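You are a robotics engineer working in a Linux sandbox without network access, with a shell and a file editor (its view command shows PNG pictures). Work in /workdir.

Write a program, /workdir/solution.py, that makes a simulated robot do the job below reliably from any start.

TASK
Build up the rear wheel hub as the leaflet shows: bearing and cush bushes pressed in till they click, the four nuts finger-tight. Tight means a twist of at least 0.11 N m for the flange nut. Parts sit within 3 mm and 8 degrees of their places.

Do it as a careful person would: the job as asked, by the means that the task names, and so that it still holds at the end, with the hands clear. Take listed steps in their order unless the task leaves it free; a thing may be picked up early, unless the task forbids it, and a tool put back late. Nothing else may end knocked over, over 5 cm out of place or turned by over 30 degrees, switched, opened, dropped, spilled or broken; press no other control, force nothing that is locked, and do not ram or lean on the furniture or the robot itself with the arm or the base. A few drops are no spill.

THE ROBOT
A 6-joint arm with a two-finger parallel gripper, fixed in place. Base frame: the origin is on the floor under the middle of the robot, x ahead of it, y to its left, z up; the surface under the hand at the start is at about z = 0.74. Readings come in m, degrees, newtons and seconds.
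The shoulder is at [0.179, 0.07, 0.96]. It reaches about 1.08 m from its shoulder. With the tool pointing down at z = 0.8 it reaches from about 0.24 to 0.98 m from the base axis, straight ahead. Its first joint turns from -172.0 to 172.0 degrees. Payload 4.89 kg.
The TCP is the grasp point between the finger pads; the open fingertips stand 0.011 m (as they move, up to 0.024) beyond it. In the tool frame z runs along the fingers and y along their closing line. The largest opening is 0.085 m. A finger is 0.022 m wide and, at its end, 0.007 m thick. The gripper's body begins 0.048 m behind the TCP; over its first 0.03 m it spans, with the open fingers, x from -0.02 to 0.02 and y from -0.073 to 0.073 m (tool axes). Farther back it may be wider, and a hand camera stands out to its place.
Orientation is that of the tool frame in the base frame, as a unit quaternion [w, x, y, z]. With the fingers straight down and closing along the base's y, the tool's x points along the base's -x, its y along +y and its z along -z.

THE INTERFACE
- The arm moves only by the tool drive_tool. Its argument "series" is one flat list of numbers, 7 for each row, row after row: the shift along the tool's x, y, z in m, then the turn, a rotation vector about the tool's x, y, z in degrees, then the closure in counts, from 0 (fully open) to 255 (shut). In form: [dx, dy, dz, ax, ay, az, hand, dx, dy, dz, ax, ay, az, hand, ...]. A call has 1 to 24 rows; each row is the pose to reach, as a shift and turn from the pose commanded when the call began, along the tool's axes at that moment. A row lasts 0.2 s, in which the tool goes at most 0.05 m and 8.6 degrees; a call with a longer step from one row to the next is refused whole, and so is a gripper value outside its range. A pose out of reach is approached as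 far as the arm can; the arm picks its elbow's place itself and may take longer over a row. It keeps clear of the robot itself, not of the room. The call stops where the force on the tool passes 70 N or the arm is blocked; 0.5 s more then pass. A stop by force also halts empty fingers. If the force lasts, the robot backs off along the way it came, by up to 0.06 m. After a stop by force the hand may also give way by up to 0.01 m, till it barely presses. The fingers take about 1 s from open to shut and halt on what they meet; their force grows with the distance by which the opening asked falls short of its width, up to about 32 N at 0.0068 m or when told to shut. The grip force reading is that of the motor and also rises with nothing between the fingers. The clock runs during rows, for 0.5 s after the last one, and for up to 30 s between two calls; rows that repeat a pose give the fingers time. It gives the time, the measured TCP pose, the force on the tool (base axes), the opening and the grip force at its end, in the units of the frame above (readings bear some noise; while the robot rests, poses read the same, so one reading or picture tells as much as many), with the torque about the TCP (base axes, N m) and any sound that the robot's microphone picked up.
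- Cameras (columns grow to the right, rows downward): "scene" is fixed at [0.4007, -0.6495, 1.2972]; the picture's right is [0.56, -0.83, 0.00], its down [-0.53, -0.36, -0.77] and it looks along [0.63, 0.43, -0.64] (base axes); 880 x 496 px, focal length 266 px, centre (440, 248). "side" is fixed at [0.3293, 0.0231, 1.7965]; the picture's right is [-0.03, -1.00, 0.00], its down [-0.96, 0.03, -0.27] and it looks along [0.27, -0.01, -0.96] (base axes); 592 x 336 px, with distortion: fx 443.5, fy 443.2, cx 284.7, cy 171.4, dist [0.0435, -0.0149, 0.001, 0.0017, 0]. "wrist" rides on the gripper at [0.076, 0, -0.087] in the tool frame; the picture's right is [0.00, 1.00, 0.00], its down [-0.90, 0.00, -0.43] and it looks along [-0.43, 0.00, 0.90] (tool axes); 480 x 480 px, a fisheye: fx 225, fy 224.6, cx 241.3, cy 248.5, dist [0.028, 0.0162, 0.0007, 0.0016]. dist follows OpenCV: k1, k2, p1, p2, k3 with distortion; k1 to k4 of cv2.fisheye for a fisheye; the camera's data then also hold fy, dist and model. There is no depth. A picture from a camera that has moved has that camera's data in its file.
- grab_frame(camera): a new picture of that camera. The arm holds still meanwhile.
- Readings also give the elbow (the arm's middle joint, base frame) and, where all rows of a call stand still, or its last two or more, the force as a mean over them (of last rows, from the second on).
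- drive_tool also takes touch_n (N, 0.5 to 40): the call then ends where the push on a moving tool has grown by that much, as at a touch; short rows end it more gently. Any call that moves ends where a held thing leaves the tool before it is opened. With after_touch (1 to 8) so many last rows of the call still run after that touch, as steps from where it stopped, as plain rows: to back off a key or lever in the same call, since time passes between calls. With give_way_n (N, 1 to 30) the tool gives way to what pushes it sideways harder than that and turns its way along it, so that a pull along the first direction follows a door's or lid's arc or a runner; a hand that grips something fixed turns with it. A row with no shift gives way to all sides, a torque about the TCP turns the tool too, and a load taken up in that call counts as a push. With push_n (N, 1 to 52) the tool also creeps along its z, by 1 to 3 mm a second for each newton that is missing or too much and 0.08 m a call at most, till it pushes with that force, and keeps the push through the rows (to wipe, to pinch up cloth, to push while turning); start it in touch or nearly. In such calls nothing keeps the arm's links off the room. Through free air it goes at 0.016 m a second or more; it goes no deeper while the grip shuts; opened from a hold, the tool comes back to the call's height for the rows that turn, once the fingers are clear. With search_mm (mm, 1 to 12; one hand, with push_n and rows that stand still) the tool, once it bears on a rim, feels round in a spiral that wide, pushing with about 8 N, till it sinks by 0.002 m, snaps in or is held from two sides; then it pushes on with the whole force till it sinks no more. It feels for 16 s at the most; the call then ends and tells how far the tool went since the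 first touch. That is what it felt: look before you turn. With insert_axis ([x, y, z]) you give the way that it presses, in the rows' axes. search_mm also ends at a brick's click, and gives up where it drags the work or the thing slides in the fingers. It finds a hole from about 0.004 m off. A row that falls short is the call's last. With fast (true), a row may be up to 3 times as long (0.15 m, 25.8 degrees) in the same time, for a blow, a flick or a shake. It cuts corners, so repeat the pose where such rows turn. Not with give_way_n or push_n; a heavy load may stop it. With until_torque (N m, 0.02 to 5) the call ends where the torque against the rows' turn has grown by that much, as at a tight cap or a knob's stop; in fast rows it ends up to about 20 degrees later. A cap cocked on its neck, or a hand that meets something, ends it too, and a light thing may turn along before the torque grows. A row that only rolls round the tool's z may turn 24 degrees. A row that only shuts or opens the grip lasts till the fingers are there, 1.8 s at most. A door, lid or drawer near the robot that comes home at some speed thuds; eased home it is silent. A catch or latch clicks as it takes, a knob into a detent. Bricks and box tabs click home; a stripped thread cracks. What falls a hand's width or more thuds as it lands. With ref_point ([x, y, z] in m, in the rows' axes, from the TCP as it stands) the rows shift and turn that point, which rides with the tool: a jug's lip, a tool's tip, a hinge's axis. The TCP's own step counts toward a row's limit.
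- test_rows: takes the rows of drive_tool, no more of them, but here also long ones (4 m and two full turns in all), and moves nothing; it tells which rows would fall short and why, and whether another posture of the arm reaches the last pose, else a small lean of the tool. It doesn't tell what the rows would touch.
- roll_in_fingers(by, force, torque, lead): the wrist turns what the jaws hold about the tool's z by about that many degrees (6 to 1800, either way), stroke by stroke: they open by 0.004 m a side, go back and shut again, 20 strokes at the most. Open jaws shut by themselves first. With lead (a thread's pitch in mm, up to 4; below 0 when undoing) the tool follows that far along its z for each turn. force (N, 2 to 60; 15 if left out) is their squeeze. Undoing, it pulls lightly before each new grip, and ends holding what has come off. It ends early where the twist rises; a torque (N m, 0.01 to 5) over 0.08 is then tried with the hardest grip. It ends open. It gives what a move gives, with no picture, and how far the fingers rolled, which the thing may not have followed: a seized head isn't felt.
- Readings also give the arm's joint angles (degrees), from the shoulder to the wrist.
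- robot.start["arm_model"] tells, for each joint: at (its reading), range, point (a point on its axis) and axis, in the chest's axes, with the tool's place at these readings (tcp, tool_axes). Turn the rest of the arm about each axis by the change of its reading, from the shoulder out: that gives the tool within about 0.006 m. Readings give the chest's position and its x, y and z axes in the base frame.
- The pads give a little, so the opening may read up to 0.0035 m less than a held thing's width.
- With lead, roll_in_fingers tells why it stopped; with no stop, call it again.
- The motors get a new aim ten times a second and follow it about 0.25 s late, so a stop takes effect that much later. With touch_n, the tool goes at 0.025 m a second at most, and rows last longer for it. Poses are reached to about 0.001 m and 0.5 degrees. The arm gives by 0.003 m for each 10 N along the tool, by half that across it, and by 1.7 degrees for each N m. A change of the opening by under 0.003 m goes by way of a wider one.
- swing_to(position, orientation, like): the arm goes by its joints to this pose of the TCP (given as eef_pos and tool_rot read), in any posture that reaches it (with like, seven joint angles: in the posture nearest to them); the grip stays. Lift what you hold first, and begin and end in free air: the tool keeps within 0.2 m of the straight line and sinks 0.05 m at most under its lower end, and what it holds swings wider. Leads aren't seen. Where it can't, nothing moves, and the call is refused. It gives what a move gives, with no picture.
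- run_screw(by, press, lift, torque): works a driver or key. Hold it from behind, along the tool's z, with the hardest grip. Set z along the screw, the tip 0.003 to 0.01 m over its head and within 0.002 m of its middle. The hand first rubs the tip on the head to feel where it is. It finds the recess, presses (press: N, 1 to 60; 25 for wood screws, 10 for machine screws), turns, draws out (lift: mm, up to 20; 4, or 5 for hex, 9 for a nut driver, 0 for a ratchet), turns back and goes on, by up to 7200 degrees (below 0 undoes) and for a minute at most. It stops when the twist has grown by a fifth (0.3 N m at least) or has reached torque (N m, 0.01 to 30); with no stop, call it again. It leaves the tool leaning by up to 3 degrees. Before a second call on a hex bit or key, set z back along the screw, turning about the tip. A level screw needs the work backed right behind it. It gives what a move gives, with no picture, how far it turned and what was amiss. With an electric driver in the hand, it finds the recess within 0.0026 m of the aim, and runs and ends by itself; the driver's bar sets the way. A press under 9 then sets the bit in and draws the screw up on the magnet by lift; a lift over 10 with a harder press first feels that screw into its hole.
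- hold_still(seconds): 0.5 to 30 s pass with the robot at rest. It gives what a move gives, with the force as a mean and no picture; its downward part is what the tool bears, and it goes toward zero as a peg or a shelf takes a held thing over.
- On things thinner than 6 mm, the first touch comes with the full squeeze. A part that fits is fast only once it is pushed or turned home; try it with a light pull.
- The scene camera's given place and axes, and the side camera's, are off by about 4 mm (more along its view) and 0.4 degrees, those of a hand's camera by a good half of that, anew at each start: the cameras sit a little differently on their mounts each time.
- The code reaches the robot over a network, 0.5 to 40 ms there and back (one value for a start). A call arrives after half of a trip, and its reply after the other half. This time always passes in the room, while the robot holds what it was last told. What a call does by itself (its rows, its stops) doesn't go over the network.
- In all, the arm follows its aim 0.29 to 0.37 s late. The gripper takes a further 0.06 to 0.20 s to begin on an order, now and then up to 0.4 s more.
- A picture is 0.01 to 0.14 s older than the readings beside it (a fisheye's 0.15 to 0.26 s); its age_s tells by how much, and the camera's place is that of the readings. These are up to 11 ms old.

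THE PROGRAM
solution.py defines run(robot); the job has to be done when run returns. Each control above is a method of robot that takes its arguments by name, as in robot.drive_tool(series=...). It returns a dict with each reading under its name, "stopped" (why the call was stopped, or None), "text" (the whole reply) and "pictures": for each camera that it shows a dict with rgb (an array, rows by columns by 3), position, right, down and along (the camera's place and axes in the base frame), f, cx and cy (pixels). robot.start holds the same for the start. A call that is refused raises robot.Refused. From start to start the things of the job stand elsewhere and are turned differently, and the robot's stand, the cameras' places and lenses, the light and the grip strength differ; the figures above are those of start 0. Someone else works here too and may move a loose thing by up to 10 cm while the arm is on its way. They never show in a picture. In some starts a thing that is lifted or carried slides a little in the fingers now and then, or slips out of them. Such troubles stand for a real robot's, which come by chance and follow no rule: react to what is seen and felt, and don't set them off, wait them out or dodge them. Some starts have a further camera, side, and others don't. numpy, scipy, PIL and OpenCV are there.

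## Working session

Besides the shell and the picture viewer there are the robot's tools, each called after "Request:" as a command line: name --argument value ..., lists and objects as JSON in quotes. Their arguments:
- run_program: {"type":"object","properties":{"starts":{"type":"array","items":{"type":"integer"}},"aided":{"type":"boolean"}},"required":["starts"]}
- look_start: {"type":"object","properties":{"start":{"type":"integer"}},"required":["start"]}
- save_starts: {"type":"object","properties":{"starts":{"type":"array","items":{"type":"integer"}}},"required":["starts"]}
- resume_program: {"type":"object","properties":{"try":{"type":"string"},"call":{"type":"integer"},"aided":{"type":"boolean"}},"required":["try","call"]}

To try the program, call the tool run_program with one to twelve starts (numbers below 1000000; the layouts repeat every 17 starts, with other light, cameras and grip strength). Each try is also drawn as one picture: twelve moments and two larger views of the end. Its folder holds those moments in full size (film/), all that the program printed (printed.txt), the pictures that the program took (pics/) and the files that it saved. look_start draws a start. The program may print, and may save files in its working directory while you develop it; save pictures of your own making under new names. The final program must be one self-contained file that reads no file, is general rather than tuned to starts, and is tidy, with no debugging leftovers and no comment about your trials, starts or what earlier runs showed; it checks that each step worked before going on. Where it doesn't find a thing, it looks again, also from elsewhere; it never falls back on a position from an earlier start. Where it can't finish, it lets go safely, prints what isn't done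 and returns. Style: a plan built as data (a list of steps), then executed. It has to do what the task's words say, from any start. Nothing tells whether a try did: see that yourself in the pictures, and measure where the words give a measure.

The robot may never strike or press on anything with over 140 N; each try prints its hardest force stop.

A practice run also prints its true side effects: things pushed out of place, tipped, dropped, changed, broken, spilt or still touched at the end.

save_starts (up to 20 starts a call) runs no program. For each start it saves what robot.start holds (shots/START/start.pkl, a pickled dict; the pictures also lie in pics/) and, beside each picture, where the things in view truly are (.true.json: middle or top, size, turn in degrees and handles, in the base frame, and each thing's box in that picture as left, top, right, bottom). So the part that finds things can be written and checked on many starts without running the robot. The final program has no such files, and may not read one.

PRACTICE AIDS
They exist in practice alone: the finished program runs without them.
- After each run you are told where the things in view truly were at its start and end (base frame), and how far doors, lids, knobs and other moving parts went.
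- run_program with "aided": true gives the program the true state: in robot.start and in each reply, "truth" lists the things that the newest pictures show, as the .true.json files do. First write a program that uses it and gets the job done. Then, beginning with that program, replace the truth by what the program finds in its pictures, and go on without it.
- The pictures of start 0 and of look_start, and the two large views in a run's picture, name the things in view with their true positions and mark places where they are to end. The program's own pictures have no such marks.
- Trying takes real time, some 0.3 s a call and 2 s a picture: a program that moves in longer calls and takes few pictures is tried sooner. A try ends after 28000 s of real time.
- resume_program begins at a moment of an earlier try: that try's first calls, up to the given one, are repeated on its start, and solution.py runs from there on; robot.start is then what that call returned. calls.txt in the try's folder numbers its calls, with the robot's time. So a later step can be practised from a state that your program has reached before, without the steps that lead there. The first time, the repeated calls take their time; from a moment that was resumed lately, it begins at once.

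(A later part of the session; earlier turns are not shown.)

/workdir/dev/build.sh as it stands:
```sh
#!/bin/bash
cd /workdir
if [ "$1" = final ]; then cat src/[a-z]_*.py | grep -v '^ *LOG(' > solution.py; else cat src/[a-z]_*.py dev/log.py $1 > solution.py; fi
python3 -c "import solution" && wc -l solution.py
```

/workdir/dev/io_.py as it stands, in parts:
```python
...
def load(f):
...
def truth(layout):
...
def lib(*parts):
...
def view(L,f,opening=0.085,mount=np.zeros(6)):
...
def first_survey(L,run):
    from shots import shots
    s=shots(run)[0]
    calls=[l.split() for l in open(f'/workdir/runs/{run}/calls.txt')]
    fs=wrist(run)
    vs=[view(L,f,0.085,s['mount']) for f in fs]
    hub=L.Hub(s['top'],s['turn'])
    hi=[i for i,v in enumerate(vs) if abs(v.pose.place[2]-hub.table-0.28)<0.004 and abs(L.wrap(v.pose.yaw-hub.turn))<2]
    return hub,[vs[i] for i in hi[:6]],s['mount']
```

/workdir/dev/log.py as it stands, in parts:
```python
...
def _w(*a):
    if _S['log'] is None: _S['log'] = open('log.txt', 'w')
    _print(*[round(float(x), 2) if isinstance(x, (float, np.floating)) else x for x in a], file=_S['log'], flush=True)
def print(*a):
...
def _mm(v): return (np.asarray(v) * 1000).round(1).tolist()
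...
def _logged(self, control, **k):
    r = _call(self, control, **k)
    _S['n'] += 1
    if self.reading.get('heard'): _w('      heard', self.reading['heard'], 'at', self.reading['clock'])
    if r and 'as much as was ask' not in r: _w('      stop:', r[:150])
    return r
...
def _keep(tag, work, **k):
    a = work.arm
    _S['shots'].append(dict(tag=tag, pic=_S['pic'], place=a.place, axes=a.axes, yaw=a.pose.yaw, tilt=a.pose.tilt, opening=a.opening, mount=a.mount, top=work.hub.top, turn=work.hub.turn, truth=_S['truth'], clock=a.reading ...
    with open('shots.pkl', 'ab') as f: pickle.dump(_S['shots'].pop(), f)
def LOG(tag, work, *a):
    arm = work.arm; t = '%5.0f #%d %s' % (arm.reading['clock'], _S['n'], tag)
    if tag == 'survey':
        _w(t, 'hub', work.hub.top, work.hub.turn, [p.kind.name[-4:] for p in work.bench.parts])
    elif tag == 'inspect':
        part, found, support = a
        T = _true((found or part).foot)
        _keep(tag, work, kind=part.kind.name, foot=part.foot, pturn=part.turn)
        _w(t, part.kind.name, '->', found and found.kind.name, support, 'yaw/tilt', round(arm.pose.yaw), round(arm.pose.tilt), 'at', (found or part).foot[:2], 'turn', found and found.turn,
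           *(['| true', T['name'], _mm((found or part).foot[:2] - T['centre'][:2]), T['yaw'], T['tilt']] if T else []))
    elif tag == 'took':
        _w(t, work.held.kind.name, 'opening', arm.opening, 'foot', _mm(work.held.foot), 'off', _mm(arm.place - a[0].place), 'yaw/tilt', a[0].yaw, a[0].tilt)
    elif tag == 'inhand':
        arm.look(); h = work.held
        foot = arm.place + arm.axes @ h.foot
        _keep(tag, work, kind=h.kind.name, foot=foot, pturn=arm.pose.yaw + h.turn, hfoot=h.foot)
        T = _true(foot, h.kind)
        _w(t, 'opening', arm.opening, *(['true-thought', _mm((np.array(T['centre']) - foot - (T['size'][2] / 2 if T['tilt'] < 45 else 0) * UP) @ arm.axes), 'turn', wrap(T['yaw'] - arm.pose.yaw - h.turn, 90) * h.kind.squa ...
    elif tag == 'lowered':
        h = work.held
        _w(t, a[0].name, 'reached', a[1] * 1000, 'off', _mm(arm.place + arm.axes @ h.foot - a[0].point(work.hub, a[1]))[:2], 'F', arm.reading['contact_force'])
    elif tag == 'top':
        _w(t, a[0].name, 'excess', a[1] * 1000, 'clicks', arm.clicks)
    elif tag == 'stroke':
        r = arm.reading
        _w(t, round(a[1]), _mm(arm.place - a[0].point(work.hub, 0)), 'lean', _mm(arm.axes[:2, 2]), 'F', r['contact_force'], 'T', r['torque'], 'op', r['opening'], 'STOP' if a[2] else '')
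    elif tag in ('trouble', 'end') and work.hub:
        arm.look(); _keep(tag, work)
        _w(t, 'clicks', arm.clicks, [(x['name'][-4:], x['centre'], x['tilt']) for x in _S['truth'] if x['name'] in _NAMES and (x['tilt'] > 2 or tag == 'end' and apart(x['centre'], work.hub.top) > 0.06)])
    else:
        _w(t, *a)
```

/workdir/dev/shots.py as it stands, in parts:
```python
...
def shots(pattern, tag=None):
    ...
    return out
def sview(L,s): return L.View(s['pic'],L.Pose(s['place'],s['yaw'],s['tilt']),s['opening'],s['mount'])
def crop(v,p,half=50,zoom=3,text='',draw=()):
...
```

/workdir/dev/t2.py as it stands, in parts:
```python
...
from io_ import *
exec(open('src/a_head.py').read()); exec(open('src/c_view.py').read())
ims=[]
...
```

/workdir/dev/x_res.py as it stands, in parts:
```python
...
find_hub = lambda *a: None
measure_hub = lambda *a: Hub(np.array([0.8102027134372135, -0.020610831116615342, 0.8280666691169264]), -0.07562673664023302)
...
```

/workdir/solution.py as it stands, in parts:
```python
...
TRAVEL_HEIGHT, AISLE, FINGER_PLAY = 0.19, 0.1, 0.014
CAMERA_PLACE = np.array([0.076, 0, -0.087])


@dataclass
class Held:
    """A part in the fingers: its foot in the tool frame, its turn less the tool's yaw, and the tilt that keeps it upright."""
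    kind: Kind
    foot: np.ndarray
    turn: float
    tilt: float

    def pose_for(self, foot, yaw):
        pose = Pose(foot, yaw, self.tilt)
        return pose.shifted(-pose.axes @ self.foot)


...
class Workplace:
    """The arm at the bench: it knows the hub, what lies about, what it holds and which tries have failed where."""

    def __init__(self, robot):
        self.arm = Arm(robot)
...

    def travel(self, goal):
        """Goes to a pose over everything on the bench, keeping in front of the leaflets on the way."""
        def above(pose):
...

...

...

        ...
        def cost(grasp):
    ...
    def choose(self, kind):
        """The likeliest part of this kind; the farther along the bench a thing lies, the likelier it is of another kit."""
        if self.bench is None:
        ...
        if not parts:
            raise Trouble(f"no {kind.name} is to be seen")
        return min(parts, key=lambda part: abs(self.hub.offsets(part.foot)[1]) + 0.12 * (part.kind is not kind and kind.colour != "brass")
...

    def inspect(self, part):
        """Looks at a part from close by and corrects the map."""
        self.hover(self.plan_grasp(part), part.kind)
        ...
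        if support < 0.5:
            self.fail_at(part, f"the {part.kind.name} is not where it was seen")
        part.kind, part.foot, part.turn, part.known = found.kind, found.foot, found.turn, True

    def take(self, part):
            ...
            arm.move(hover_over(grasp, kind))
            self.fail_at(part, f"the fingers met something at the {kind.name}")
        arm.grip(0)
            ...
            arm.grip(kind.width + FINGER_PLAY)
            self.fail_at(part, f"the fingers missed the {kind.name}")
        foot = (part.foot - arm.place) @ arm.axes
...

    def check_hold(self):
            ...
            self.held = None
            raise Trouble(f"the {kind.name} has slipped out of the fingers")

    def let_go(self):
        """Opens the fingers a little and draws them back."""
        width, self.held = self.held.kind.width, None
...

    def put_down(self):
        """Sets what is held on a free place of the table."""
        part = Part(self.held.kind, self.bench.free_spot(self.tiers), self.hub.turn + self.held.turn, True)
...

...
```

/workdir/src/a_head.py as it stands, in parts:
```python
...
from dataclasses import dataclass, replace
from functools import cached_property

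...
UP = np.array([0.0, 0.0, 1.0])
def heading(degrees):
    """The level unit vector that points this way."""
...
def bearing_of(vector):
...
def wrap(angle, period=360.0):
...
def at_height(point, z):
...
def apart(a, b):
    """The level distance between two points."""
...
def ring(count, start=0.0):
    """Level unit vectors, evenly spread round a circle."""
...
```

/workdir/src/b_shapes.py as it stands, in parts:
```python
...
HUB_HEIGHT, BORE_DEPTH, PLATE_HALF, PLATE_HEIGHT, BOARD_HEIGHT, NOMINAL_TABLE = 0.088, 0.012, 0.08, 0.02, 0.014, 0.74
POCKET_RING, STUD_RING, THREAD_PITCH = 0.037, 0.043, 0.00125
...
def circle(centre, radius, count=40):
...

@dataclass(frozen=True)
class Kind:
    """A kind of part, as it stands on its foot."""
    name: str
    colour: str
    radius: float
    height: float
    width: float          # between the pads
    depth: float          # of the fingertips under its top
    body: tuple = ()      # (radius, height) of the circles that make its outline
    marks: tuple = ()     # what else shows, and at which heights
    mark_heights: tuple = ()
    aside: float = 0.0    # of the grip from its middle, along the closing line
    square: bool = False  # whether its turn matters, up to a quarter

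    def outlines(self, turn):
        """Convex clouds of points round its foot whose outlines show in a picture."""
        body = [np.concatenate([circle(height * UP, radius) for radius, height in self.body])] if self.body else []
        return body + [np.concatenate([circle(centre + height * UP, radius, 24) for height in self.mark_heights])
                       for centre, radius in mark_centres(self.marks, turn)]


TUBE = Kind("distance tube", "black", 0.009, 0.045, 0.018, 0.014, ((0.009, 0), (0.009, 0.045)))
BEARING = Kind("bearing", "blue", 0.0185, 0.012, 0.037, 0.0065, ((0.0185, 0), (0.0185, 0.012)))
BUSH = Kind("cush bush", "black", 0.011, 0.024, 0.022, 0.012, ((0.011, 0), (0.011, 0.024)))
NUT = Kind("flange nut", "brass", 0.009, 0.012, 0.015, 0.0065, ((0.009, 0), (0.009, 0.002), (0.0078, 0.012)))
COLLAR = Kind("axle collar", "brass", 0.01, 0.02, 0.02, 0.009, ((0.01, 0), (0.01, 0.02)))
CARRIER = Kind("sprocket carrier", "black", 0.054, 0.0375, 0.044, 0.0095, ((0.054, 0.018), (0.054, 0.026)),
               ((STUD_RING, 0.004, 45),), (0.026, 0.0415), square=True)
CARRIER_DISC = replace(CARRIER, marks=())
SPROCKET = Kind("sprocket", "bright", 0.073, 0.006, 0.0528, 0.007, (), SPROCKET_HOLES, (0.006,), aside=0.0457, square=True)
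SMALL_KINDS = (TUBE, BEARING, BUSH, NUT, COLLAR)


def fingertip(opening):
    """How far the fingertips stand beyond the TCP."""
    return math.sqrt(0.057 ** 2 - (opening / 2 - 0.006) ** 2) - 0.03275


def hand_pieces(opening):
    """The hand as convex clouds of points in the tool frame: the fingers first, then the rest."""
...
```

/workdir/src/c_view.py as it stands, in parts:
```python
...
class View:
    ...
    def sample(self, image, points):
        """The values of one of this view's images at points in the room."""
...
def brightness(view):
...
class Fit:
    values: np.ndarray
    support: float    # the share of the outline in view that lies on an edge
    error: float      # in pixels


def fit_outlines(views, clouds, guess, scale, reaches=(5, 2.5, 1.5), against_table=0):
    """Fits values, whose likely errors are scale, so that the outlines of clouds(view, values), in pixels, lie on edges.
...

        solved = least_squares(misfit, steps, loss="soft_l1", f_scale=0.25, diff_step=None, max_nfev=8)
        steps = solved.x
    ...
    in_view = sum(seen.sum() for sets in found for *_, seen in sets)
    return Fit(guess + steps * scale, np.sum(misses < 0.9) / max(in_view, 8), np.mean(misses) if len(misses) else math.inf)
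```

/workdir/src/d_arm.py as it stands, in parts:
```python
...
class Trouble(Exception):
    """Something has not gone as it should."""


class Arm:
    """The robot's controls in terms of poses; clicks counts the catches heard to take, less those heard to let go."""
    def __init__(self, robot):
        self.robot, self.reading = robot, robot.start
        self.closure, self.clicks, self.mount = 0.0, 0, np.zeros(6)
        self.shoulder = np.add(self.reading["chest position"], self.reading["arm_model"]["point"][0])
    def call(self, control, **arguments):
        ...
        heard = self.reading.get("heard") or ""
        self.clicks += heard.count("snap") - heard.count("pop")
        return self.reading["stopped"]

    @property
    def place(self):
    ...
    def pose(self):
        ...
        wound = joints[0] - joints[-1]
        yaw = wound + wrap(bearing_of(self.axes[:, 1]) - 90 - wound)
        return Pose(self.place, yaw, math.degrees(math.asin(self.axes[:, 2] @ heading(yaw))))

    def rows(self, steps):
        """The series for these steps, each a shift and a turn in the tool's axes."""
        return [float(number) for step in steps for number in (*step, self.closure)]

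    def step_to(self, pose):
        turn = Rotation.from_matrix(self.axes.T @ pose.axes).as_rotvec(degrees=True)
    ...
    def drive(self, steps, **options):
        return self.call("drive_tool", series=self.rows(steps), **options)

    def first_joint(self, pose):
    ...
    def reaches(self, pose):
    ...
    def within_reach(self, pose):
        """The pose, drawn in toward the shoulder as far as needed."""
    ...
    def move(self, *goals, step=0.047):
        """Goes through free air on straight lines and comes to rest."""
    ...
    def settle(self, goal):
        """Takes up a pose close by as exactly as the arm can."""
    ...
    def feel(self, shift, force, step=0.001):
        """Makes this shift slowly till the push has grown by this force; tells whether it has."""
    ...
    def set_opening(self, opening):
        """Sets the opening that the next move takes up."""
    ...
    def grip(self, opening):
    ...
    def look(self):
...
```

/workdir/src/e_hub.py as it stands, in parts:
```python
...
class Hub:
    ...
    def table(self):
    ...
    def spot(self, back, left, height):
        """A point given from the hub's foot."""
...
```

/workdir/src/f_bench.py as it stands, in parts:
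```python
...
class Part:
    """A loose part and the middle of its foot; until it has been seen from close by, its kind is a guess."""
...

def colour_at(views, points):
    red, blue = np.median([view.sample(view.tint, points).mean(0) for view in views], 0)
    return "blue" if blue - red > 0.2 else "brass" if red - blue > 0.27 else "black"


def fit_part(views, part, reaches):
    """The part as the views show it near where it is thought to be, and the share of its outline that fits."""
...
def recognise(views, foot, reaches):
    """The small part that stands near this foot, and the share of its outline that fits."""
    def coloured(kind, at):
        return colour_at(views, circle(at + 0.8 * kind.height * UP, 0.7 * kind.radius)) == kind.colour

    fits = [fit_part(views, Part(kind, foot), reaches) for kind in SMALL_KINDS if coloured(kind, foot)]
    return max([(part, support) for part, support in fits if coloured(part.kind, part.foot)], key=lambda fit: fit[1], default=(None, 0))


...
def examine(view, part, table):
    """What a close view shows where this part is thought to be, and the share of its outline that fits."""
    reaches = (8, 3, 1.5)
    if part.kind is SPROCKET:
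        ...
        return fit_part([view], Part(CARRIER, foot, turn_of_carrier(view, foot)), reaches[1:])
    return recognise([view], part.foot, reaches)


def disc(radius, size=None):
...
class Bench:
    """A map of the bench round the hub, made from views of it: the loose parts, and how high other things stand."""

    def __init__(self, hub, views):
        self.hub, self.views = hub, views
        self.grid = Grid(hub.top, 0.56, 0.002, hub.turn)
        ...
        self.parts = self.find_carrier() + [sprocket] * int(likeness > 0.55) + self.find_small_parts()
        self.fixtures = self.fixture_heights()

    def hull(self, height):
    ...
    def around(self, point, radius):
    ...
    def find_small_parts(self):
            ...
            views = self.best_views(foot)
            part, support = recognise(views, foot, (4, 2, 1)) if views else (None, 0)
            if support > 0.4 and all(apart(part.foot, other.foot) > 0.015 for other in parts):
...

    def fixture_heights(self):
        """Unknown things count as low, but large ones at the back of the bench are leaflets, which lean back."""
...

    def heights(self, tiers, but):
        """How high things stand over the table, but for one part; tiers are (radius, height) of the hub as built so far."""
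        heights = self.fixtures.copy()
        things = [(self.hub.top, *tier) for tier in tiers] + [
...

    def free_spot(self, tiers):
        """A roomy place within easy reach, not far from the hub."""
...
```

```bash
cd /workdir && cp -r src /workdir/dev/src_v1 && python3 - <<'E'
import re
def sub(p,a,b):
    s=open(p).read(); assert s.count(a)==1,(p,a,s.count(a)); open(p,'w').write(s.replace(a,b))
p='src/b_shapes.py'
sub(p,'''    width: float          # between the pads
''','''    bore: float           # the radius at which the hole in its top shows
    width: float          # between the pads
''')
sub(p,'0.009, 0.045, 0.018,','0.009, 0.045, 0.0065, 0.018,')
sub(p,'0.0185, 0.012, 0.037,','0.0185, 0.012, 0.0064, 0.037,')
sub(p,'0.011, 0.024, 0.022,','0.011, 0.024, 0.0052, 0.022,')
sub(p,'0.009, 0.012, 0.015,','0.009, 0.012, 0.0041, 0.015,')
sub(p,'0.01, 0.02, 0.02,','0.01, 0.02, 0.0067, 0.02,')
sub(p,'0.054, 0.0375, 0.044,','0.054, 0.0375, 0.0118, 0.044,')
sub(p,'0.073, 0.006, 0.0528,','0.073, 0.006, 0.0223, 0.0528,')
s=open(p).read(); s=s[:s.index('@dataclass\nclass Pose')]+'''@dataclass
class Pose:
    """A pose of the TCP. yaw is the heading from the camera to the fingers; tilt leans the fingers that way, cant to its left."""
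    place: np.ndarray
    yaw: float
    tilt: float = 0.0
    cant: float = 0.0

    @classmethod
    def leaning(cls, place, yaw, way, lean):
        """The pose whose fingers lean by so much toward the heading way."""
        ahead, left, down = math.sin(math.radians(lean)) * heading(way - yaw) + math.cos(math.radians(lean)) * UP
        return cls(place, yaw, math.degrees(math.atan2(ahead, down)), math.degrees(math.asin(left)))

    @property
    def angles(self):
        return np.array([self.yaw, self.tilt, self.cant])

    @cached_property
    def axes(self):
        return Rotation.from_euler("ZYX", self.angles * [1, -1, 1], degrees=True).as_matrix() * [-1, 1, -1]

    def shifted(self, by):
        return replace(self, place=self.place + by)

    def backed_off(self, by):
        return self.shifted(-by * self.axes[:, 2])

    def to_room(self, points):
        return self.place + points @ self.axes.T

    def way_to(self, goal, step, turn):
        """Poses on the straight way to the goal, at most this step and turn apart."""
        shift, swing = goal.place - self.place, goal.angles - self.angles
        arc = np.linalg.norm(swing) * (1 + max(abs(goal.tilt), abs(self.tilt)) / 120 * (abs(swing[2]) > 2))
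        count = max(1, math.ceil(np.linalg.norm(shift) / step), math.ceil(arc / turn))
        return [Pose(self.place + shift * part, *(self.angles + swing * part)) for part in np.arange(1, count + 1) / count]
'''
open(p,'w').write(s)

p='src/c_view.py'
sub(p,'''    support: float    # the share of the outline in view that lies on an edge
    error: float      # in pixels
''','''    support: float    # the share of the outline in view that lies on an edge
''')
sub(p,"np.sum(misses < 0.9) / max(in_view, 8), np.mean(misses) if len(misses) else math.inf)","np.sum(misses < 0.65 * reaches[-1]) / max(in_view, 8))")
sub(p,"diff_step=None, ","")
sub(p,"reaches=(5, 2.5, 1.5), against","reaches, against")

p='src/d_arm.py'
sub(p,'''    """Something has not gone as it should."""
''','''    """Something has not gone as it should, and is worth another try."""


class Stuck(Exception):
    """The job cannot go on."""
''')
sub(p,"self.closure, self.clicks, self.mount = 0.0, 0, np.zeros(6)","self.closure, self.mount = 0.0, np.zeros(6)\n        self.clicks, self.popped = 0, False")
sub(p,'''heard.count("pop")
''','''heard.count("pop")
        self.popped |= "pop" in heard
''')
sub(p,'''        yaw = wound + wrap(bearing_of(self.axes[:, 1]) - 90 - wound)
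        return Pose(self.place, yaw, math.degrees(math.asin(self.axes[:, 2] @ heading(yaw))))
''','''        yaw, tilt, cant = Rotation.from_matrix(self.axes * [-1, 1, -1]).as_euler("ZYX", degrees=True)
        return Pose(self.place, wound + wrap(yaw - wound), -tilt, cant)
''')
sub(p,'''    def rows(self, steps):
        """The series for these steps, each a shift and a turn in the tool's axes."""
        return [float(number) for step in steps for number in (*step, self.closure)]

''','')
sub(p,'''        return self.call("drive_tool", series=self.rows(steps), **options)
''','''        """Runs these steps, each a shift and a turn in the tool's axes; tells why they were stopped, if they were."""
        return self.call("drive_tool", series=[float(number) for step in steps for number in (*step, self.closure)], **options)
''')

p='src/f_bench.py'
sub(p,'''def colour_at(views, points):
    red, blue = np.median([view.sample(view.tint, points).mean(0) for view in views], 0)
    return "blue" if blue - red > 0.2 else "brass" if red - blue > 0.27 else "black"
''','''def warmth(view, points):
    """Well over 0 on brass, well under 0 on blue."""
    return view.sample(view.tint, points) @ [1, -1]


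def colour_of(views, part):
    kind = part.kind
    points = np.concatenate([circle(part.foot + up * kind.height * UP, out * kind.radius, 12)
                             for up, out in ((1, 0.3), (1, 0.7), (0.6, 0.7), (0.3, 0.5))])
    coldest, warmest = np.median([np.percentile(warmth(view, points), (20, 80)) for view in views], 0)
    return "blue" if coldest < -0.2 else "brass" if warmest > 0.35 else "black"


def has_seal(view, foot):
    """Whether the broad blue seal of a bearing shows there."""
    return all(np.mean(warmth(view, circle(foot + BEARING.height * UP, radius)) < -0.2) > 0.75 for radius in (0.0105, 0.0145))
''')
sub(p,'''    def coloured(kind, at):
        return colour_at(views, circle(at + 0.8 * kind.height * UP, 0.7 * kind.radius)) == kind.colour

    fits = [fit_part(views, Part(kind, foot), reaches) for kind in SMALL_KINDS if coloured(kind, foot)]
    return max([(part, support) for part, support in fits if coloured(part.kind, part.foot)], key=lambda fit: fit[1], default=(None, 0))
''','''    guesses = [Part(kind, foot) for kind in SMALL_KINDS]
    fits = [fit_part(views, guess, reaches) for guess in guesses if colour_of(views, guess) == guess.kind.colour]
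    return max([(part, support) for part, support in fits if colour_of(views, part) == part.kind.colour],
               key=lambda fit: fit[1], default=(None, 0))
''')
sub(p,"reaches = (8, 3, 1.5)","reaches = (8, 3, 2)")
sub(p,'''    return recognise([view], part.foot, reaches)
''','''    found, support = recognise([view], part.foot, reaches)
    return (None, 0) if found and found.kind is BEARING and not has_seal(view, found.foot) else (found, support)


def bore_offset(view, kind, top):
    """How far along the tool's x the bore of a part in the fingers shows from where its top is thought to be."""
    offsets = np.arange(-0.007, 0.007, 0.0001)
    centres = (top + offsets[:, None] * view.pose.axes[:, 0])[:, None]
    outside, inside = (view.sample(brightness(view), centres + (kind.bore + more) * ring(40)) for more in (0.0007, -0.0007))
    return offsets[(np.abs(outside - inside) if kind.square else outside - inside).mean(1).argmax()]
''')
sub(p,"(4, 2, 1)","(4, 2, 1.3)")
sub(p,'''    def __init__(self, hub, views):
''','''    def __init__(self, hub, views, earlier=None):
''')
sub(p,'''        self.fixtures = self.fixture_heights()
''','''        self.low = self.low_things()
        self.tall = earlier.tall if earlier else self.tall_things()
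''')
s=open(p).read(); a=s.index('    def fixture_heights'); b=s.index('    def heights(')
s=s[:a]+'''    def low_things(self):
        """The heights of what is neither a part nor the hub, all counted as low."""
        heights = np.where(ndimage.binary_opening(self.covered > 0.4, np.ones((3, 3))), 0.03, 0.0)
        for part in self.parts:
            if part.kind is SPROCKET:
                heights[self.around(part.foot, 0.125) & (heights > 0)] = 0.01
            else:
                heights[self.around(part.foot, 1.3 * part.kind.radius + 0.004)] = 0
        return np.maximum(heights, self.plate * PLATE_HEIGHT).astype(np.float32)

    def tall_things(self):
        """The heights of the wall and of the large things in front of it: leaflets, which lean back."""
        free = ndimage.binary_opening(self.low < 0.015, np.ones((3, 3)))
        wall = np.percentile(np.max(np.where(free, self.back, -1), 0), 75)
        standing = self.large & ~free & (self.back > 0.14) & (self.back < wall - 0.02) & (free.mean(0) > 0.2)
        front = ndimage.grey_erosion(np.min(np.where(standing, self.back, 1), 0), 5)
        return np.maximum(np.clip(2.9 * (self.back - front), 0, 0.28), self.back > wall).astype(np.float32)

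'''+s[b:].replace('self.fixtures.copy()','np.maximum(self.low, self.tall)')
s=s[:s.index('    def free_spot')]+'''
class Space:
    """The room round a part, for planning how to get at it."""

    def __init__(self, bench, tiers, part):
        self.bench, self.grid, self.table = bench, bench.grid, bench.hub.table
        self.heights = bench.heights(tiers, part)
        self.margins = [cv2.dilate(self.heights + 0.002 * cells * (self.heights > 0.03), disc(cells)) for cells in (1, 3, 6)]
        self.room = ndimage.distance_transform_edt(self.heights == 0) * self.grid.cell

    def crowding(self, hand, poses):
        """A cost that grows as the hand comes nearer to other things in these poses, and is endless if it touches."""
        points = np.array([pose.to_room(hand) for pose in poses])
        heights, cells = points[..., 2] - self.table - 0.006 * (hand[:, 2] < -0.03), self.grid.cells(points)
        return (math.inf, 1.5, 0.4, 0)[sum(np.all(heights > margin[cells]) for margin in self.margins)]

    def poor_sight(self, part, pose):
        """A cost for what hides a part from the camera at this pose, and for what shows behind it instead of the table."""
        camera = pose.to_room(CAMERA_PLACE)

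        def blocked(height, span):
            rim = circle(part.foot + height * UP, part.kind.radius + 0.002, 8)
            rays = rim + np.linspace(*span, 30)[:, None, None] * (camera - rim)
            return np.any((rays[..., 2] > self.table) & (rays[..., 2] < self.table + self.heights[self.grid.cells(rays)]), 0).mean()

        return 2 * blocked(0.004, (0.05, 1)) + 0.5 * blocked(part.kind.height, (-0.5, 0))

    def free_spot(self):
        """A roomy place within easy reach, not far from the hub."""
        bench = self.bench
        easy = bench.around(np.zeros(3), 0.8) & ~bench.around(np.zeros(3), 0.42) & (bench.back < 0.05)
        merit = np.where(easy, np.minimum(self.room, 0.11) - 0.1 * np.hypot(bench.back, bench.left), -1)
        return self.grid.point(np.unravel_index(merit.argmax(), merit.shape), self.table)
'''
open(p,'w').write(s)
sub('src/b_shapes.py','''def fingertip(opening):''','''CAMERA_PLACE = np.array([0.076, 0, -0.087])


def fingertip(opening):''')
E
cat > src/g_job.py <<'E'


# ---------------------------------------------------------------- fetching parts

TRAVEL_HEIGHT, AISLE, FINGER_PLAY, DRAG_LENGTH = 0.19, 0.1, 0.014, 0.07
SURVEY_POSES = ((0.06, 0, 10), (0.06, 0.3, 10), (-0.11, 0.3, 5), (-0.11, 0, 5), (-0.11, -0.3, 5), (0.06, -0.3, 10))
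TILTS = ((0,), (8, -8, 15, -15, 22, -22), (30, -30, 38, -38, 45, -45))


@dataclass
class Held:
    """A part in the fingers: its foot in the tool frame, its turn less the tool's yaw, and the tilt that keeps it upright."""
    kind: Kind
    foot: np.ndarray
    turn: float
    tilt: float
    shown: float = 0.0    # the offset of its bore in the picture, as it was taken

    def pose_for(self, foot, yaw):
        pose = Pose(foot, yaw, self.tilt)
        return pose.shifted(-pose.axes @ self.foot)

    def offset_in(self, view):
        return bore_offset(view, self.kind, view.pose.to_room(self.foot) + self.kind.height * UP)


def cheapest(options, cost):
    """The option that costs least, or None if none is possible."""
    least, best = min(((cost(option), option) for option in options), key=lambda pair: pair[0])
    return best if least < math.inf else None


class Workplace:
    """The arm at the bench: it knows the hub, what lies about, what it holds and which tries have failed where."""

    def __init__(self, robot):
        self.arm = Arm(robot)
        self.hub = self.bench = self.held = None
        self.tiers = [(0.069, 0.08), (0.056, HUB_HEIGHT + 0.002)]
        self.surveys, self.in_doubt, self.failures, self.catches = 0, True, [], 0

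    def travel(self, goal):
        """Goes to a pose over everything on the bench, keeping in front of the leaflets on the way."""
        def above(pose):
            return self.arm.within_reach(pose.shifted(max(0, self.hub.table + TRAVEL_HEIGHT - pose.place[2]) * UP))

        def in_aisle(pose):
            return self.arm.within_reach(pose.shifted(-max(0, self.hub.offsets(pose.place)[0] - AISLE) * heading(self.hub.turn)))

        start, end = above(self.arm.pose), above(goal)
        self.arm.move(start, in_aisle(start), in_aisle(end), end, self.arm.within_reach(goal))

    def survey(self):
        """Maps the bench, from other places each time."""
        self.arm.set_opening(0.085)
        aside = (0, 0.06, -0.06)[self.surveys % 3]
        views = []
        for back, left, tilt in SURVEY_POSES:
            self.travel(Pose(self.hub.spot(back, left + aside, 0.28), self.hub.turn, tilt))
            views.append(self.arm.look())
        self.bench = Bench(self.hub, views, self.bench)
        self.surveys, self.in_doubt = self.surveys + 1, False
        LOG("survey", self)

    def failed_yaws(self, part):
        return [yaw for foot, yaw in self.failures if apart(foot, part.foot) < 0.02]

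    def fail_at(self, part, why):
        self.failures.append((part.foot, self.arm.pose.yaw))
        raise Trouble(why)

    def choose(self, kind):
        """The likeliest part of this kind; the farther along the bench a thing lies, the likelier it is of another kit."""
        def doubt(part):
            if part.kind is not kind and (part.known or kind.square or part.kind.square or part.kind.colour != kind.colour):
                return math.inf
            mistaken = 0 if part.kind is kind or kind.colour == "brass" else 0.4 if kind is TUBE else 0.12
            aside = abs(self.hub.offsets(part.foot)[1])
            return aside + 0.3 * (aside > 0.42) + mistaken + 0.1 * len(self.failed_yaws(part)) - part.known

        if self.in_doubt:
            self.survey()
        part = cheapest(self.bench.parts, doubt) if self.bench.parts else None
        if part is None:
            raise Trouble(f"no {kind.name} is to be seen")
        return part

    def hover_over(self, pose, kind):
        return self.arm.within_reach(pose.backed_off(0.05 + 0.75 * min(kind.radius, 0.054)))

    def approach_cost(self, space, part, hand, pose):
        """How awkward it is to look at a part and then to bring the hand to this pose at it."""
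        if not self.arm.reaches(pose):
            return math.inf
        hover = self.hover_over(pose, part.kind)
        return (space.crowding(hand, (pose, pose.backed_off(0.025), hover)) + space.poor_sight(part, hover)
                + math.hypot(pose.tilt, pose.cant) / 15 + abs(pose.yaw - self.hub.turn) / 600
                + min(abs(pose.yaw - self.arm.pose.yaw), 20) / 100
                + sum(3 * max(0, 1 - abs(pose.yaw - yaw) / 50) for yaw in self.failed_yaws(part)))

    def plan_grasp(self, part, tilt_sets=TILTS):
        """The most upright grasp at which the hand is clear of everything else, or None."""
        kind, space = part.kind, Space(self.bench, self.tiers, part)
        hand = np.concatenate(hand_pieces(kind.width + FINGER_PLAY))
        line = at_height(part.foot, max(part.foot[2] + kind.height - kind.depth, self.hub.table + 0.001))
        yaws = part.turn + np.arange(-360, 361, 90) if kind.square else round(bearing_of(line), -1) + np.arange(-180, 181, 10)

        def grasp_at(yaw, tilt):
            pose = Pose(line, yaw, tilt)
            return pose.shifted(pose.axes @ [-0.011 * math.sin(math.radians(tilt)), kind.aside, -fingertip(kind.width)])

        grasps = (cheapest([grasp_at(yaw, tilt) for yaw in yaws for tilt in tilts], partial(self.approach_cost, space, part, hand))
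                  for tilts in tilt_sets)
        return next(filter(None, grasps), None)

    def plan_drag(self, part):
        """Where the shut fingers, leaning any way, can bear on a part's top, and the shift that takes it into the open."""
        space, hand = Space(self.bench, self.tiers, part), np.concatenate(hand_pieces(0))
        top, facing = part.foot + part.kind.height * UP, bearing_of(part.foot)

        def bearing_on_top(yaw, way, lean):
            pose = Pose.leaning(top, facing + yaw, facing + way, lean)
            points = pose.to_room(hand)
            return pose.shifted(top - points[points[:, 2] < points[:, 2].min() + 0.0005].mean(0))

        def shift_cost(shift):
            way = np.linspace(0.1, 1, 7)[:, None] * shift
            poses, room = [pose.shifted(by) for by in way], space.room[space.grid.cells(part.foot + way)]
            if room.min() < part.kind.radius + 0.003 or not all(map(self.arm.reaches, poses)):
                return math.inf
            return 0.01 * space.crowding(hand, poses) + 0.4 * shift @ heading(facing) - min(room[-1], 0.06)

        pose = cheapest([bearing_on_top(yaw, way, lean) for yaw in range(-135, 136, 15) for way in (-10, 0, 10, 20)
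                         for lean in (15, 22, 30, 38, 44, 50)], partial(self.approach_cost, space, part, hand))
        shift = cheapest(DRAG_LENGTH * ring(24), shift_cost) if pose else None
        if shift is None:
            self.fail_at(part, f"the hand cannot get at the {part.kind.name}")
        return pose, shift

    def hover(self, pose, kind, opening):
        self.arm.set_opening(opening)
        goal, now = self.hover_over(pose, kind), self.arm.pose
        if np.linalg.norm(goal.place - now.place) > 0.03 or np.linalg.norm(goal.angles - now.angles) > 15:
            self.travel(goal)

    def inspect(self, part):
        """Looks at a part from close by and corrects the map."""
        grasp = self.plan_grasp(part)
        self.hover(grasp or self.plan_drag(part)[0], part.kind, part.kind.width + FINGER_PLAY if grasp else 0)
        found, support = examine(self.arm.look(), part, self.hub.table)
        LOG("inspect", self, part, found, support)
        if support < 0.6:
            self.fail_at(part, f"the {part.kind.name} is not where it was seen")
        part.kind, part.foot, part.turn, part.known = found.kind, found.foot, found.turn, True

    def drag(self, part):
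        """Slides a part that cannot be grasped where it is."""
        arm = self.arm
        pose, shift = self.plan_drag(part)
        self.hover(pose, part.kind, 0)
        arm.move(pose.shifted(0.006 * UP))
        arm.settle(pose.shifted(0.006 * UP))
        if arm.feel(-0.014 * UP, 4):
            LOG("drag", self, pose, shift, arm.place - pose.place)
            arm.drive([(*(shift @ arm.axes) * row / 12, 0, 0, 0) for row in range(1, 13)])
            LOG("dragged", self, arm.reading["contact_force"])
            part.foot = part.foot + shift
        arm.move(arm.within_reach(arm.pose.shifted(0.02 * UP)))

    def take(self, part, grasp):
        arm, kind = self.arm, part.kind
        self.hover(grasp, kind, kind.width + FINGER_PLAY)
        approach = grasp.backed_off(kind.depth + 0.008)
        arm.move(approach)
        arm.settle(approach)
        if arm.feel(grasp.place - approach.place, 4, 0.003) and np.linalg.norm(arm.place - grasp.place) > 0.002:
            arm.move(self.hover_over(grasp, kind))
            self.fail_at(part, f"the fingers met something at the {kind.name}")
        arm.grip(0)
        if abs(arm.opening - kind.width) > 0.0035:
            arm.grip(kind.width + FINGER_PLAY)
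            arm.move(self.hover_over(grasp, kind))
            self.fail_at(part, f"the fingers missed the {kind.name}")
        foot = (part.foot - arm.place) @ arm.axes
        held = self.held = Held(kind, np.array([foot[0], -kind.aside, foot[2]]), part.turn - arm.pose.yaw, grasp.tilt)
        self.bench.parts.remove(part)
        if not held.tilt:
            offset = held.offset_in(arm.look())
            held.shown = offset if kind.square else 0.0
            held.foot[0] += offset - held.shown
            LOG("bore", self, offset)
        LOG("took", self, grasp)
        arm.move(arm.within_reach(arm.pose.shifted(0.03 * UP)))
        self.check_hold()

    def check_hold(self):
        kind = self.held.kind
        if self.arm.opening < kind.width - 0.005:
            self.held = None
            raise Trouble(f"the {kind.name} has slipped out of the fingers")

    def check_slide(self):
        self.check_hold()
        held = self.held
        slide = held.offset_in(self.arm.look()) - held.shown
        LOG("slide", self, slide)
        if abs(slide) > (0.0022 if held.kind is SPROCKET else 0.001):
            raise Trouble(f"the {held.kind.name} has slid in the fingers")

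    def let_go(self):
        """Opens the fingers a little and draws them back."""
        width, self.held = self.held.kind.width, None
        self.arm.grip(width + 0.01)
        self.arm.move(self.arm.pose.backed_off(0.035))

    def put_down(self):
        """Sets what is held on a free place of the table."""
        held = self.held
        part = Part(held.kind, Space(self.bench, self.tiers, None).free_spot(), self.hub.turn + held.turn, True)
        grasp = self.plan_grasp(part, [(held.tilt,)])
        self.travel(held.pose_for(part.foot + 0.02 * UP, grasp.yaw if grasp else self.hub.turn))
        self.check_hold()
        self.arm.feel(-0.035 * UP, 2)
        self.check_hold()
        self.let_go()
        self.bench.parts.append(part)

    def fetch(self, kind):
        """Ends with a part of this kind held upright; one that cannot be had so is first moved to a better place."""
        for _ in range(10):
            part = self.choose(kind)
            self.inspect(part)
            if part.kind is not kind:
                continue
            grasp = self.plan_grasp(part)
            if grasp is None:
                self.drag(part)
                continue
            self.take(part, grasp)
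            if not self.held.tilt:
                return
            self.put_down()
        raise Trouble(f"no {kind.name} could be taken")

    def recover(self):
        """Frees the hand after a trouble. Unless a part was simply put down again, the map is then in doubt."""
        self.in_doubt = True
        try:
            if self.held:
                self.arm.move(self.arm.within_reach(self.arm.pose.shifted(0.03 * UP)))
                self.check_hold()
                self.put_down()
                self.in_doubt = False
        except Trouble as trouble:
            print(trouble)
            if self.held:
                self.recover()
E
cat > src/h_steps.py <<'E'


# ---------------------------------------------------------------- fitting parts

TRIES, RUN_DOWN = 8, 2050


@dataclass(frozen=True)
class Fitting:
    """A part and its place: so far from the hub's axis, that way from the hub's turn; heights count from the hub's top."""
    name: str
    kind: Kind
    finish: Callable
    mouth: float      # where the part's foot meets what it goes into
    entered: float    # where the foot is safely in
    lowest: float     # how far the hand brings the foot down
    seated: float     # the part's top when it is home
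    spread: float = 0.0
    way: float = 0.0
    tier: tuple = ()  # (radius, height) of what the hand must keep clear of afterwards

    def point(self, hub, height):
        return hub.top + self.spread * heading(hub.turn + self.way) + height * UP

    def carry_out(self, work):
        work.fetch(self.kind)
        insert(work, self)
        self.finish(work, self)
        work.tiers += [self.tier] * bool(self.tier)


@dataclass(frozen=True)
class Check:
    """A step that makes sure of earlier work."""
    name: str
    carry_out: Callable


def insert(work, step):
    """Brings the part that is held over its place and lowers it in; if it meets the rim, it is tried a little aside."""
    arm, hub, held = work.arm, work.hub, work.held
    yaw = hub.turn - wrap(held.turn, 90) * held.kind.square
    force, pace = (2, 0.0005) if held.kind is NUT else (5, 0.0015)

    def foot_height():
        return (arm.pose.to_room(held.foot) - hub.top)[2]

    work.travel(held.pose_for(step.point(hub, step.mouth + 0.012), yaw))
    for aside in (0, 0.0008, -0.0008):
        work.check_slide()
        LOG("inhand", work, step)
        arm.settle(held.pose_for(step.point(hub, step.mouth + 0.003) + aside * heading(yaw), yaw))
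        for share in (1, 1, 1.6):
            arm.feel((step.lowest - foot_height()) * UP, share * force, pace)
            LOG("lowered", work, step, foot_height())
            work.check_hold()
            if foot_height() < step.entered:
                return
        arm.move(held.pose_for(step.point(hub, step.mouth + 0.012), yaw), step=0.005)
    raise Trouble("it does not go in")


def press(work, point, force, yaw=None):
    """Presses with shut fingers on something whose top should be at this point; returns how much higher it is."""
    arm = work.arm
    pose = Pose(point + fingertip(0) * UP, arm.pose.yaw if yaw is None else yaw)
    arm.set_opening(0)
    arm.move(Pose(at_height(pose.place, max(arm.place[2], pose.place[2] + 0.02)), pose.yaw))
    arm.grip(0)
    arm.feel(pose.place - arm.place - 0.012 * UP, force, 0.002)
    excess = arm.place[2] - pose.place[2]
    arm.move(pose.shifted(0.035 * UP))
    LOG("top", work, force, excess)
    return excess


def press_home(work, point, forces, clicked=lambda: True):
    """Lets the part go and presses it, harder each time, till its top is at this point."""
    work.let_go()
    for force in forces:
        excess = press(work, point, force)
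        if excess < -0.0015:
            raise Trouble("it is not at its place")
        if excess < 0.0012 and clicked():
            return
    raise Stuck("it does not go home")


def drop_in(work, step):
    press_home(work, step.point(work.hub, step.seated), (4, 12, 25))


def lay_on(work, step):
    """For a part with an open middle, which is felt on its face, on either side."""
    side = 0.033 * heading(work.arm.pose.yaw + 90)
    press_home(work, step.point(work.hub, step.seated) + side, (4, 12, 25))
    if abs(press(work, step.point(work.hub, step.seated) - side, 4)) > 0.0015:
        raise Stuck("it does not lie flat")


def press_in(work, step):
    arm = work.arm
    enough = min(arm.clicks, work.catches) + 1
    press_home(work, step.point(work.hub, step.seated), (12, 25, 38), lambda: arm.clicks >= enough)
    work.catches += 1


def screw_on(work, step):
    """Turns the nut down stroke by stroke, bearing on it lightly as it sinks, till the twist tells that it is tight."""
    arm = work.arm
    work.held, turned = None, 0.0

    def roll(by, rate, sink, **options):
        count, before = min(24, math.ceil(abs(by) / rate)), arm.pose.yaw
        angles = np.arange(1, count + 1) * np.clip(by / count, -rate, rate)
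        stopped = arm.drive([(0, 0, sink + THREAD_PITCH * max(angle, 0) / 360, 0, 0, angle) for angle in angles], **options)
        return before - arm.pose.yaw, stopped

    def take_hold():
        arm.grip(0.024)
        roll(-140 - arm.reading["joint angles"][-1], 23.9, -bearing_down)
        arm.grip(0.0115 if turned < RUN_DOWN - 300 else 0)

    bearing_down = 0.0012
    sink = bearing_down
    for _ in range(20):
        room = 160 - arm.reading["joint angles"][-1]
        if room < 20:
            take_hold()
            LOG("regrip", work, arm.opening, arm.reading["grasp_force"])
            sink = bearing_down
            continue
        if turned < RUN_DOWN - 10:
            by, stopped = roll(min(room, RUN_DOWN - turned), 23.9, sink, until_torque=0.17)
        else:
            by, stopped = roll(room, 5, sink, until_torque=0.17)
        turned, sink = turned + by, 0
        LOG("stroke", work, step, turned, stopped)
        if stopped:
            break
    else:
        raise Stuck("it does not get tight")
    arm.grip(0.024)
    arm.move(arm.pose.backed_off(0.035))


def reseat_bushes(work):
    """Work on the carrier can unlatch a bush: presses over each till all have clicked and none lets go any more."""
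    arm, hub = work.arm, work.hub
    for force in (10, 10, 15, 22, 30):
        if arm.clicks >= work.catches and not arm.popped:
            return
        arm.popped = False
        for way in (180, 270, 0, 90):
            point, yaw = hub.top + 0.033 * heading(hub.turn + way) + 0.016 * UP, hub.turn + 90 * (way % 180 == 0)
            arm.set_opening(0)
            arm.move(Pose(at_height(arm.place, point[2] + 0.06), arm.pose.yaw), Pose(point + 0.06 * UP, yaw))
            press(work, point, force, yaw)
    if arm.clicks < work.catches:
        print("Not sure: a cush bush was heard to let go, and not to click again.")


PLAN = [
    Fitting("distance tube", TUBE, drop_in, -0.012, -0.02, -0.029, -0.012),
    Fitting("bearing", BEARING, press_in, 0, -0.0035, -0.005, 0),
    *[Fitting(f"cush bush {count + 1}", BUSH, press_in, 0, -0.006, -0.0105, 0.002, POCKET_RING, 90 * count) for count in range(4)],
    Fitting("sprocket carrier", CARRIER, drop_in, 0.002, -0.014, -0.02, 0.022, tier=(0.056, 0.116)),
    Fitting("sprocket", SPROCKET, lay_on, 0.0255, 0.024, 0.017, 0.016, tier=(0.075, 0.106)),
    *[Fitting(f"flange nut {count + 1}", NUT, screw_on, 0.0255, 0.0245, 0.02, 0.028, STUD_RING, way, (0.056, 0.118))
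      for count, way in enumerate((45, 225, 135, 315))],
    Check("bushes home under the nuts", reseat_bushes),
    Fitting("axle collar", COLLAR, drop_in, 0.0215, 0.016, 0.011, 0.034),
    Check("bushes home at the end", reseat_bushes),
]


def persist(work, step):
    for _ in range(TRIES):
        try:
            return step.carry_out(work)
        except Trouble as trouble:
            print(f"{step.name}: {trouble}")
            LOG("trouble", work)
            work.recover()
    raise Stuck("too many tries have failed")


def run(robot):
    work = Workplace(robot)
    LOG("begin", work)
    left = list(PLAN)
    try:
        work.hub = measure_hub(work.arm, find_hub(work.arm))
        while left:
            persist(work, left[0])
            left.pop(0)
    except (Trouble, Stuck) as trouble:
        print(f"Stopped at {left[0].name}: {trouble}. Not done: {', '.join(step.name for step in left)}.")
    if work.hub:
        work.travel(Pose(work.hub.spot(-0.1, 0, 0.25), work.hub.turn))
    LOG("end", work)
E
sed -i 's/^from functools import cached_property/from functools import cached_property, partial\nfrom typing import Callable/' src/a_head.py
python3 - <<'E'
p='/workdir/dev/log.py'; s=open(p).read()
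s=s.replace("round(float(x), 2)","round(float(x), 4 if abs(x) < 0.1 else 2)")
s=s.replace("arm.look(); h = work.held","h = work.held")
s=s.replace("_w(t, a[0].name, 'excess', a[1] * 1000, 'clicks', arm.clicks)","_w(t, a[0], 'N excess', a[1] * 1000, 'clicks', arm.clicks)")
s=s.replace("tilt=a.pose.tilt, ","tilt=a.pose.tilt, cant=a.pose.cant, ")
s=s.replace("round(arm.pose.tilt), 'at'","round(arm.pose.tilt), round(arm.pose.cant), 'at'")
s=s.replace("_w('      stop:', r[:150])","_w('      stop:', r[:90], 'at', self.reading['clock'], _mm(self.place))")
open(p,'w').write(s)
p='/workdir/dev/shots.py'; s=open(p).read()
s=s.replace("s['tilt'])","s['tilt'],s.get('cant',0))"); open(p,'w').write(s)
E
cat > dev/t11.py <<'E'
from io_ import *; from shots import *
import pickle,time,sys
L=lib(); L.LOG=lambda *a:None
class R: start=pickle.load(open('/workdir/shots/0/start.pkl','rb'))
N={'distance tube':'distance tube','wheel bearing':'bearing','cush bush':'cush bush','flange nut':'flange nut','axle collar':'axle collar','sprocket carrier':'sprocket carrier','bright drive sprocket':'sprocket'}
K={k.name:k for k in (*L.SMALL_KINDS,L.CARRIER,L.SPROCKET)}
for run in sys.argv[1:]:
    hub,vs,m=first_survey(L,run) if run>'021' else (*survey(L,run),0)
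    w=L.Workplace(R); w.hub=hub; t=time.time(); w.bench=L.Bench(hub,vs); out=['%s %.0fs'%(run,time.time()-t)]
    used=set()
    for T in truth(int(run.split('start')[1])):
        if T['name'] not in N: continue
        p=min(w.bench.parts,key=lambda p:L.apart(p.foot,T['centre']))
        if L.apart(p.foot,T['centre'])>0.012: out.append('MISSING '+T['name']+str(T['centre'])); continue
        used.add(id(p)); k=K[N[T['name']]]
        if p.kind is not k: out.append('%s>%s'%(k.name[-4:],p.kind.name[-4:]))
        p.kind=k; t=time.time(); g=w.plan_grasp(p)
        if g is None:
            try: pose,sh=w.plan_drag(p); out.append('DRAG %s %s %s %.0fs'%(k.name,pose.angles.round(),np.round(hub.offsets(hub.top+sh),3),time.time()-t))
            except L.Trouble as e: out.append(str(e))
        elif g.tilt: out.append('%s@%d'%(k.name[-4:],g.tilt))
    out.append('extra '+' '.join('%s%.2f'%(p.kind.name[-4:],hub.offsets(p.foot)[1]) for p in w.bench.parts if id(p) not in used))
    print(' | '.join(out),flush=True)
E
cd dev; nproc; for g in "022_start61 022_start62 022_start52 022_start53" "022_start54 022_start55 022_start64 022_start66" "020_start34 020_start35 020_start44" "020_start45 020_start47 020_start50"; do python3 t11.py $g & done; wait
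```

```text
2
020_start34 16s |  nut>llar |  nut@15 | extra ring-0.52 ring-0.45
022_start61 10s |  nut>llar |  nut>llar |  nut>llar |  nut>llar | DRAG flange nut [-144.   -4.   38.] [-0.035  0.061] 3s | extra ring-0.52 ring-0.44 llar-0.44
022_start54 15s |  nut@8 | extra ring-0.52 ring-0.44 llar-0.51  nut-0.45
020_start45 16s | DRAG bearing [132. -12. -49.] [-0.068 -0.018] 2s | DRAG cush bush [-7. 12. 10.] [ 0.035 -0.061] 4s |  nut@15 | extra ring-0.53 ring-0.45 llar-0.51 llar-0.44
020_start35 13s | llar> nut |  nut>llar | extra ring-0.53 ring-0.45 llar-0.44
020_start47 12s | bush@15 | extra ring-0.52 ring-0.44  nut-0.44
022_start55 14s |  nut>llar |  nut>llar | extra ring-0.52 ring-0.45 llar0.33
022_start62 13s | DRAG bearing [132. -12. -49.] [-0.068 -0.018] 2s | DRAG cush bush [-7. 10. 11.] [ 0.05  -0.049] 4s |  nut>llar |  nut@15 |  nut>llar | extra ring-0.53 ring-0.45  nut-0.45
020_start44 13s |  nut>llar |  nut>llar |  nut>llar |  nut>llar | DRAG flange nut [-144.   -5.   44.] [-0.035  0.061] 3s | extra ring-0.52 ring-0.44  nut-0.45
020_start50 17s | extra ring-0.52 ring-0.44 llar-0.51  nut-0.45
022_start52 14s | extra ring-0.52 ring-0.44
022_start64 16s | bush@15 | extra ring-0.52 ring-0.44 llar-0.44
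022_start53 7s | extra ring-0.52 ring-0.45
022_start66 8s |  nut>llar |  nut>llar |  nut@8 | extra ring-0.52 ring-0.44 llar-0.44
```

```bash
cd /workdir && cat > dev/ed.py <<'E'
def sub(p,a,b):
    p='/workdir/src/'+p if '/' not in p else p
    s=open(p).read(); assert s.count(a)==1,(p,a[:60],s.count(a)); open(p,'w').write(s.replace(a,b))
def cut(p,a,b,new):
    p='/workdir/src/'+p if '/' not in p else p
    s=open(p).read(); i=s.index(a); j=s.index(b,i) if b else len(s); open(p,'w').write(s[:i]+new+s[j:])
E
cd dev && python3 - <<'E'
from ed import *
sub('b_shapes.py',"arc = np.linalg.norm(swing) * (1 + max(abs(goal.tilt), abs(self.tilt)) / 120 * (abs(swing[2]) > 2))","arc = math.hypot(swing[1], abs(swing[0]) + abs(swing[2]))")
sub('g_job.py',"SURVEY_POSES = ((0.06, 0, 10), (0.06, 0.3, 10), (-0.11, 0.3, 5), (-0.11, 0, 5), (-0.11, -0.3, 5), (0.06, -0.3, 10))",
"""SURVEY_POSES = ((0.06, 0, 0, 10), (0.06, 0.3, 0, 10), (-0.11, 0.3, 0, 5), (-0.11, 0, 0, 5), (-0.11, -0.3, 0, 5), (0.06, -0.3, 0, 10),
                (0.1, -0.08, -90, 0))  # behind the hub, to its left, yaw, tilt""")
sub('g_job.py',"for back, left, tilt in SURVEY","for back, left, yaw, tilt in SURVEY")
sub('g_job.py',"0.28), self.hub.turn, tilt)","0.28), self.hub.turn + yaw, tilt)")
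sub('/workdir/dev/io_.py',"and abs(L.wrap(v.pose.yaw-hub.turn))<2]","and abs(L.wrap(v.pose.yaw-hub.turn,90))<2]")
sub('/workdir/dev/io_.py',"hi[:6]]","hi[:6 if run<'027' else 7]]")
E
cd .. && dev/build.sh
```

```text
1274 solution.py
```

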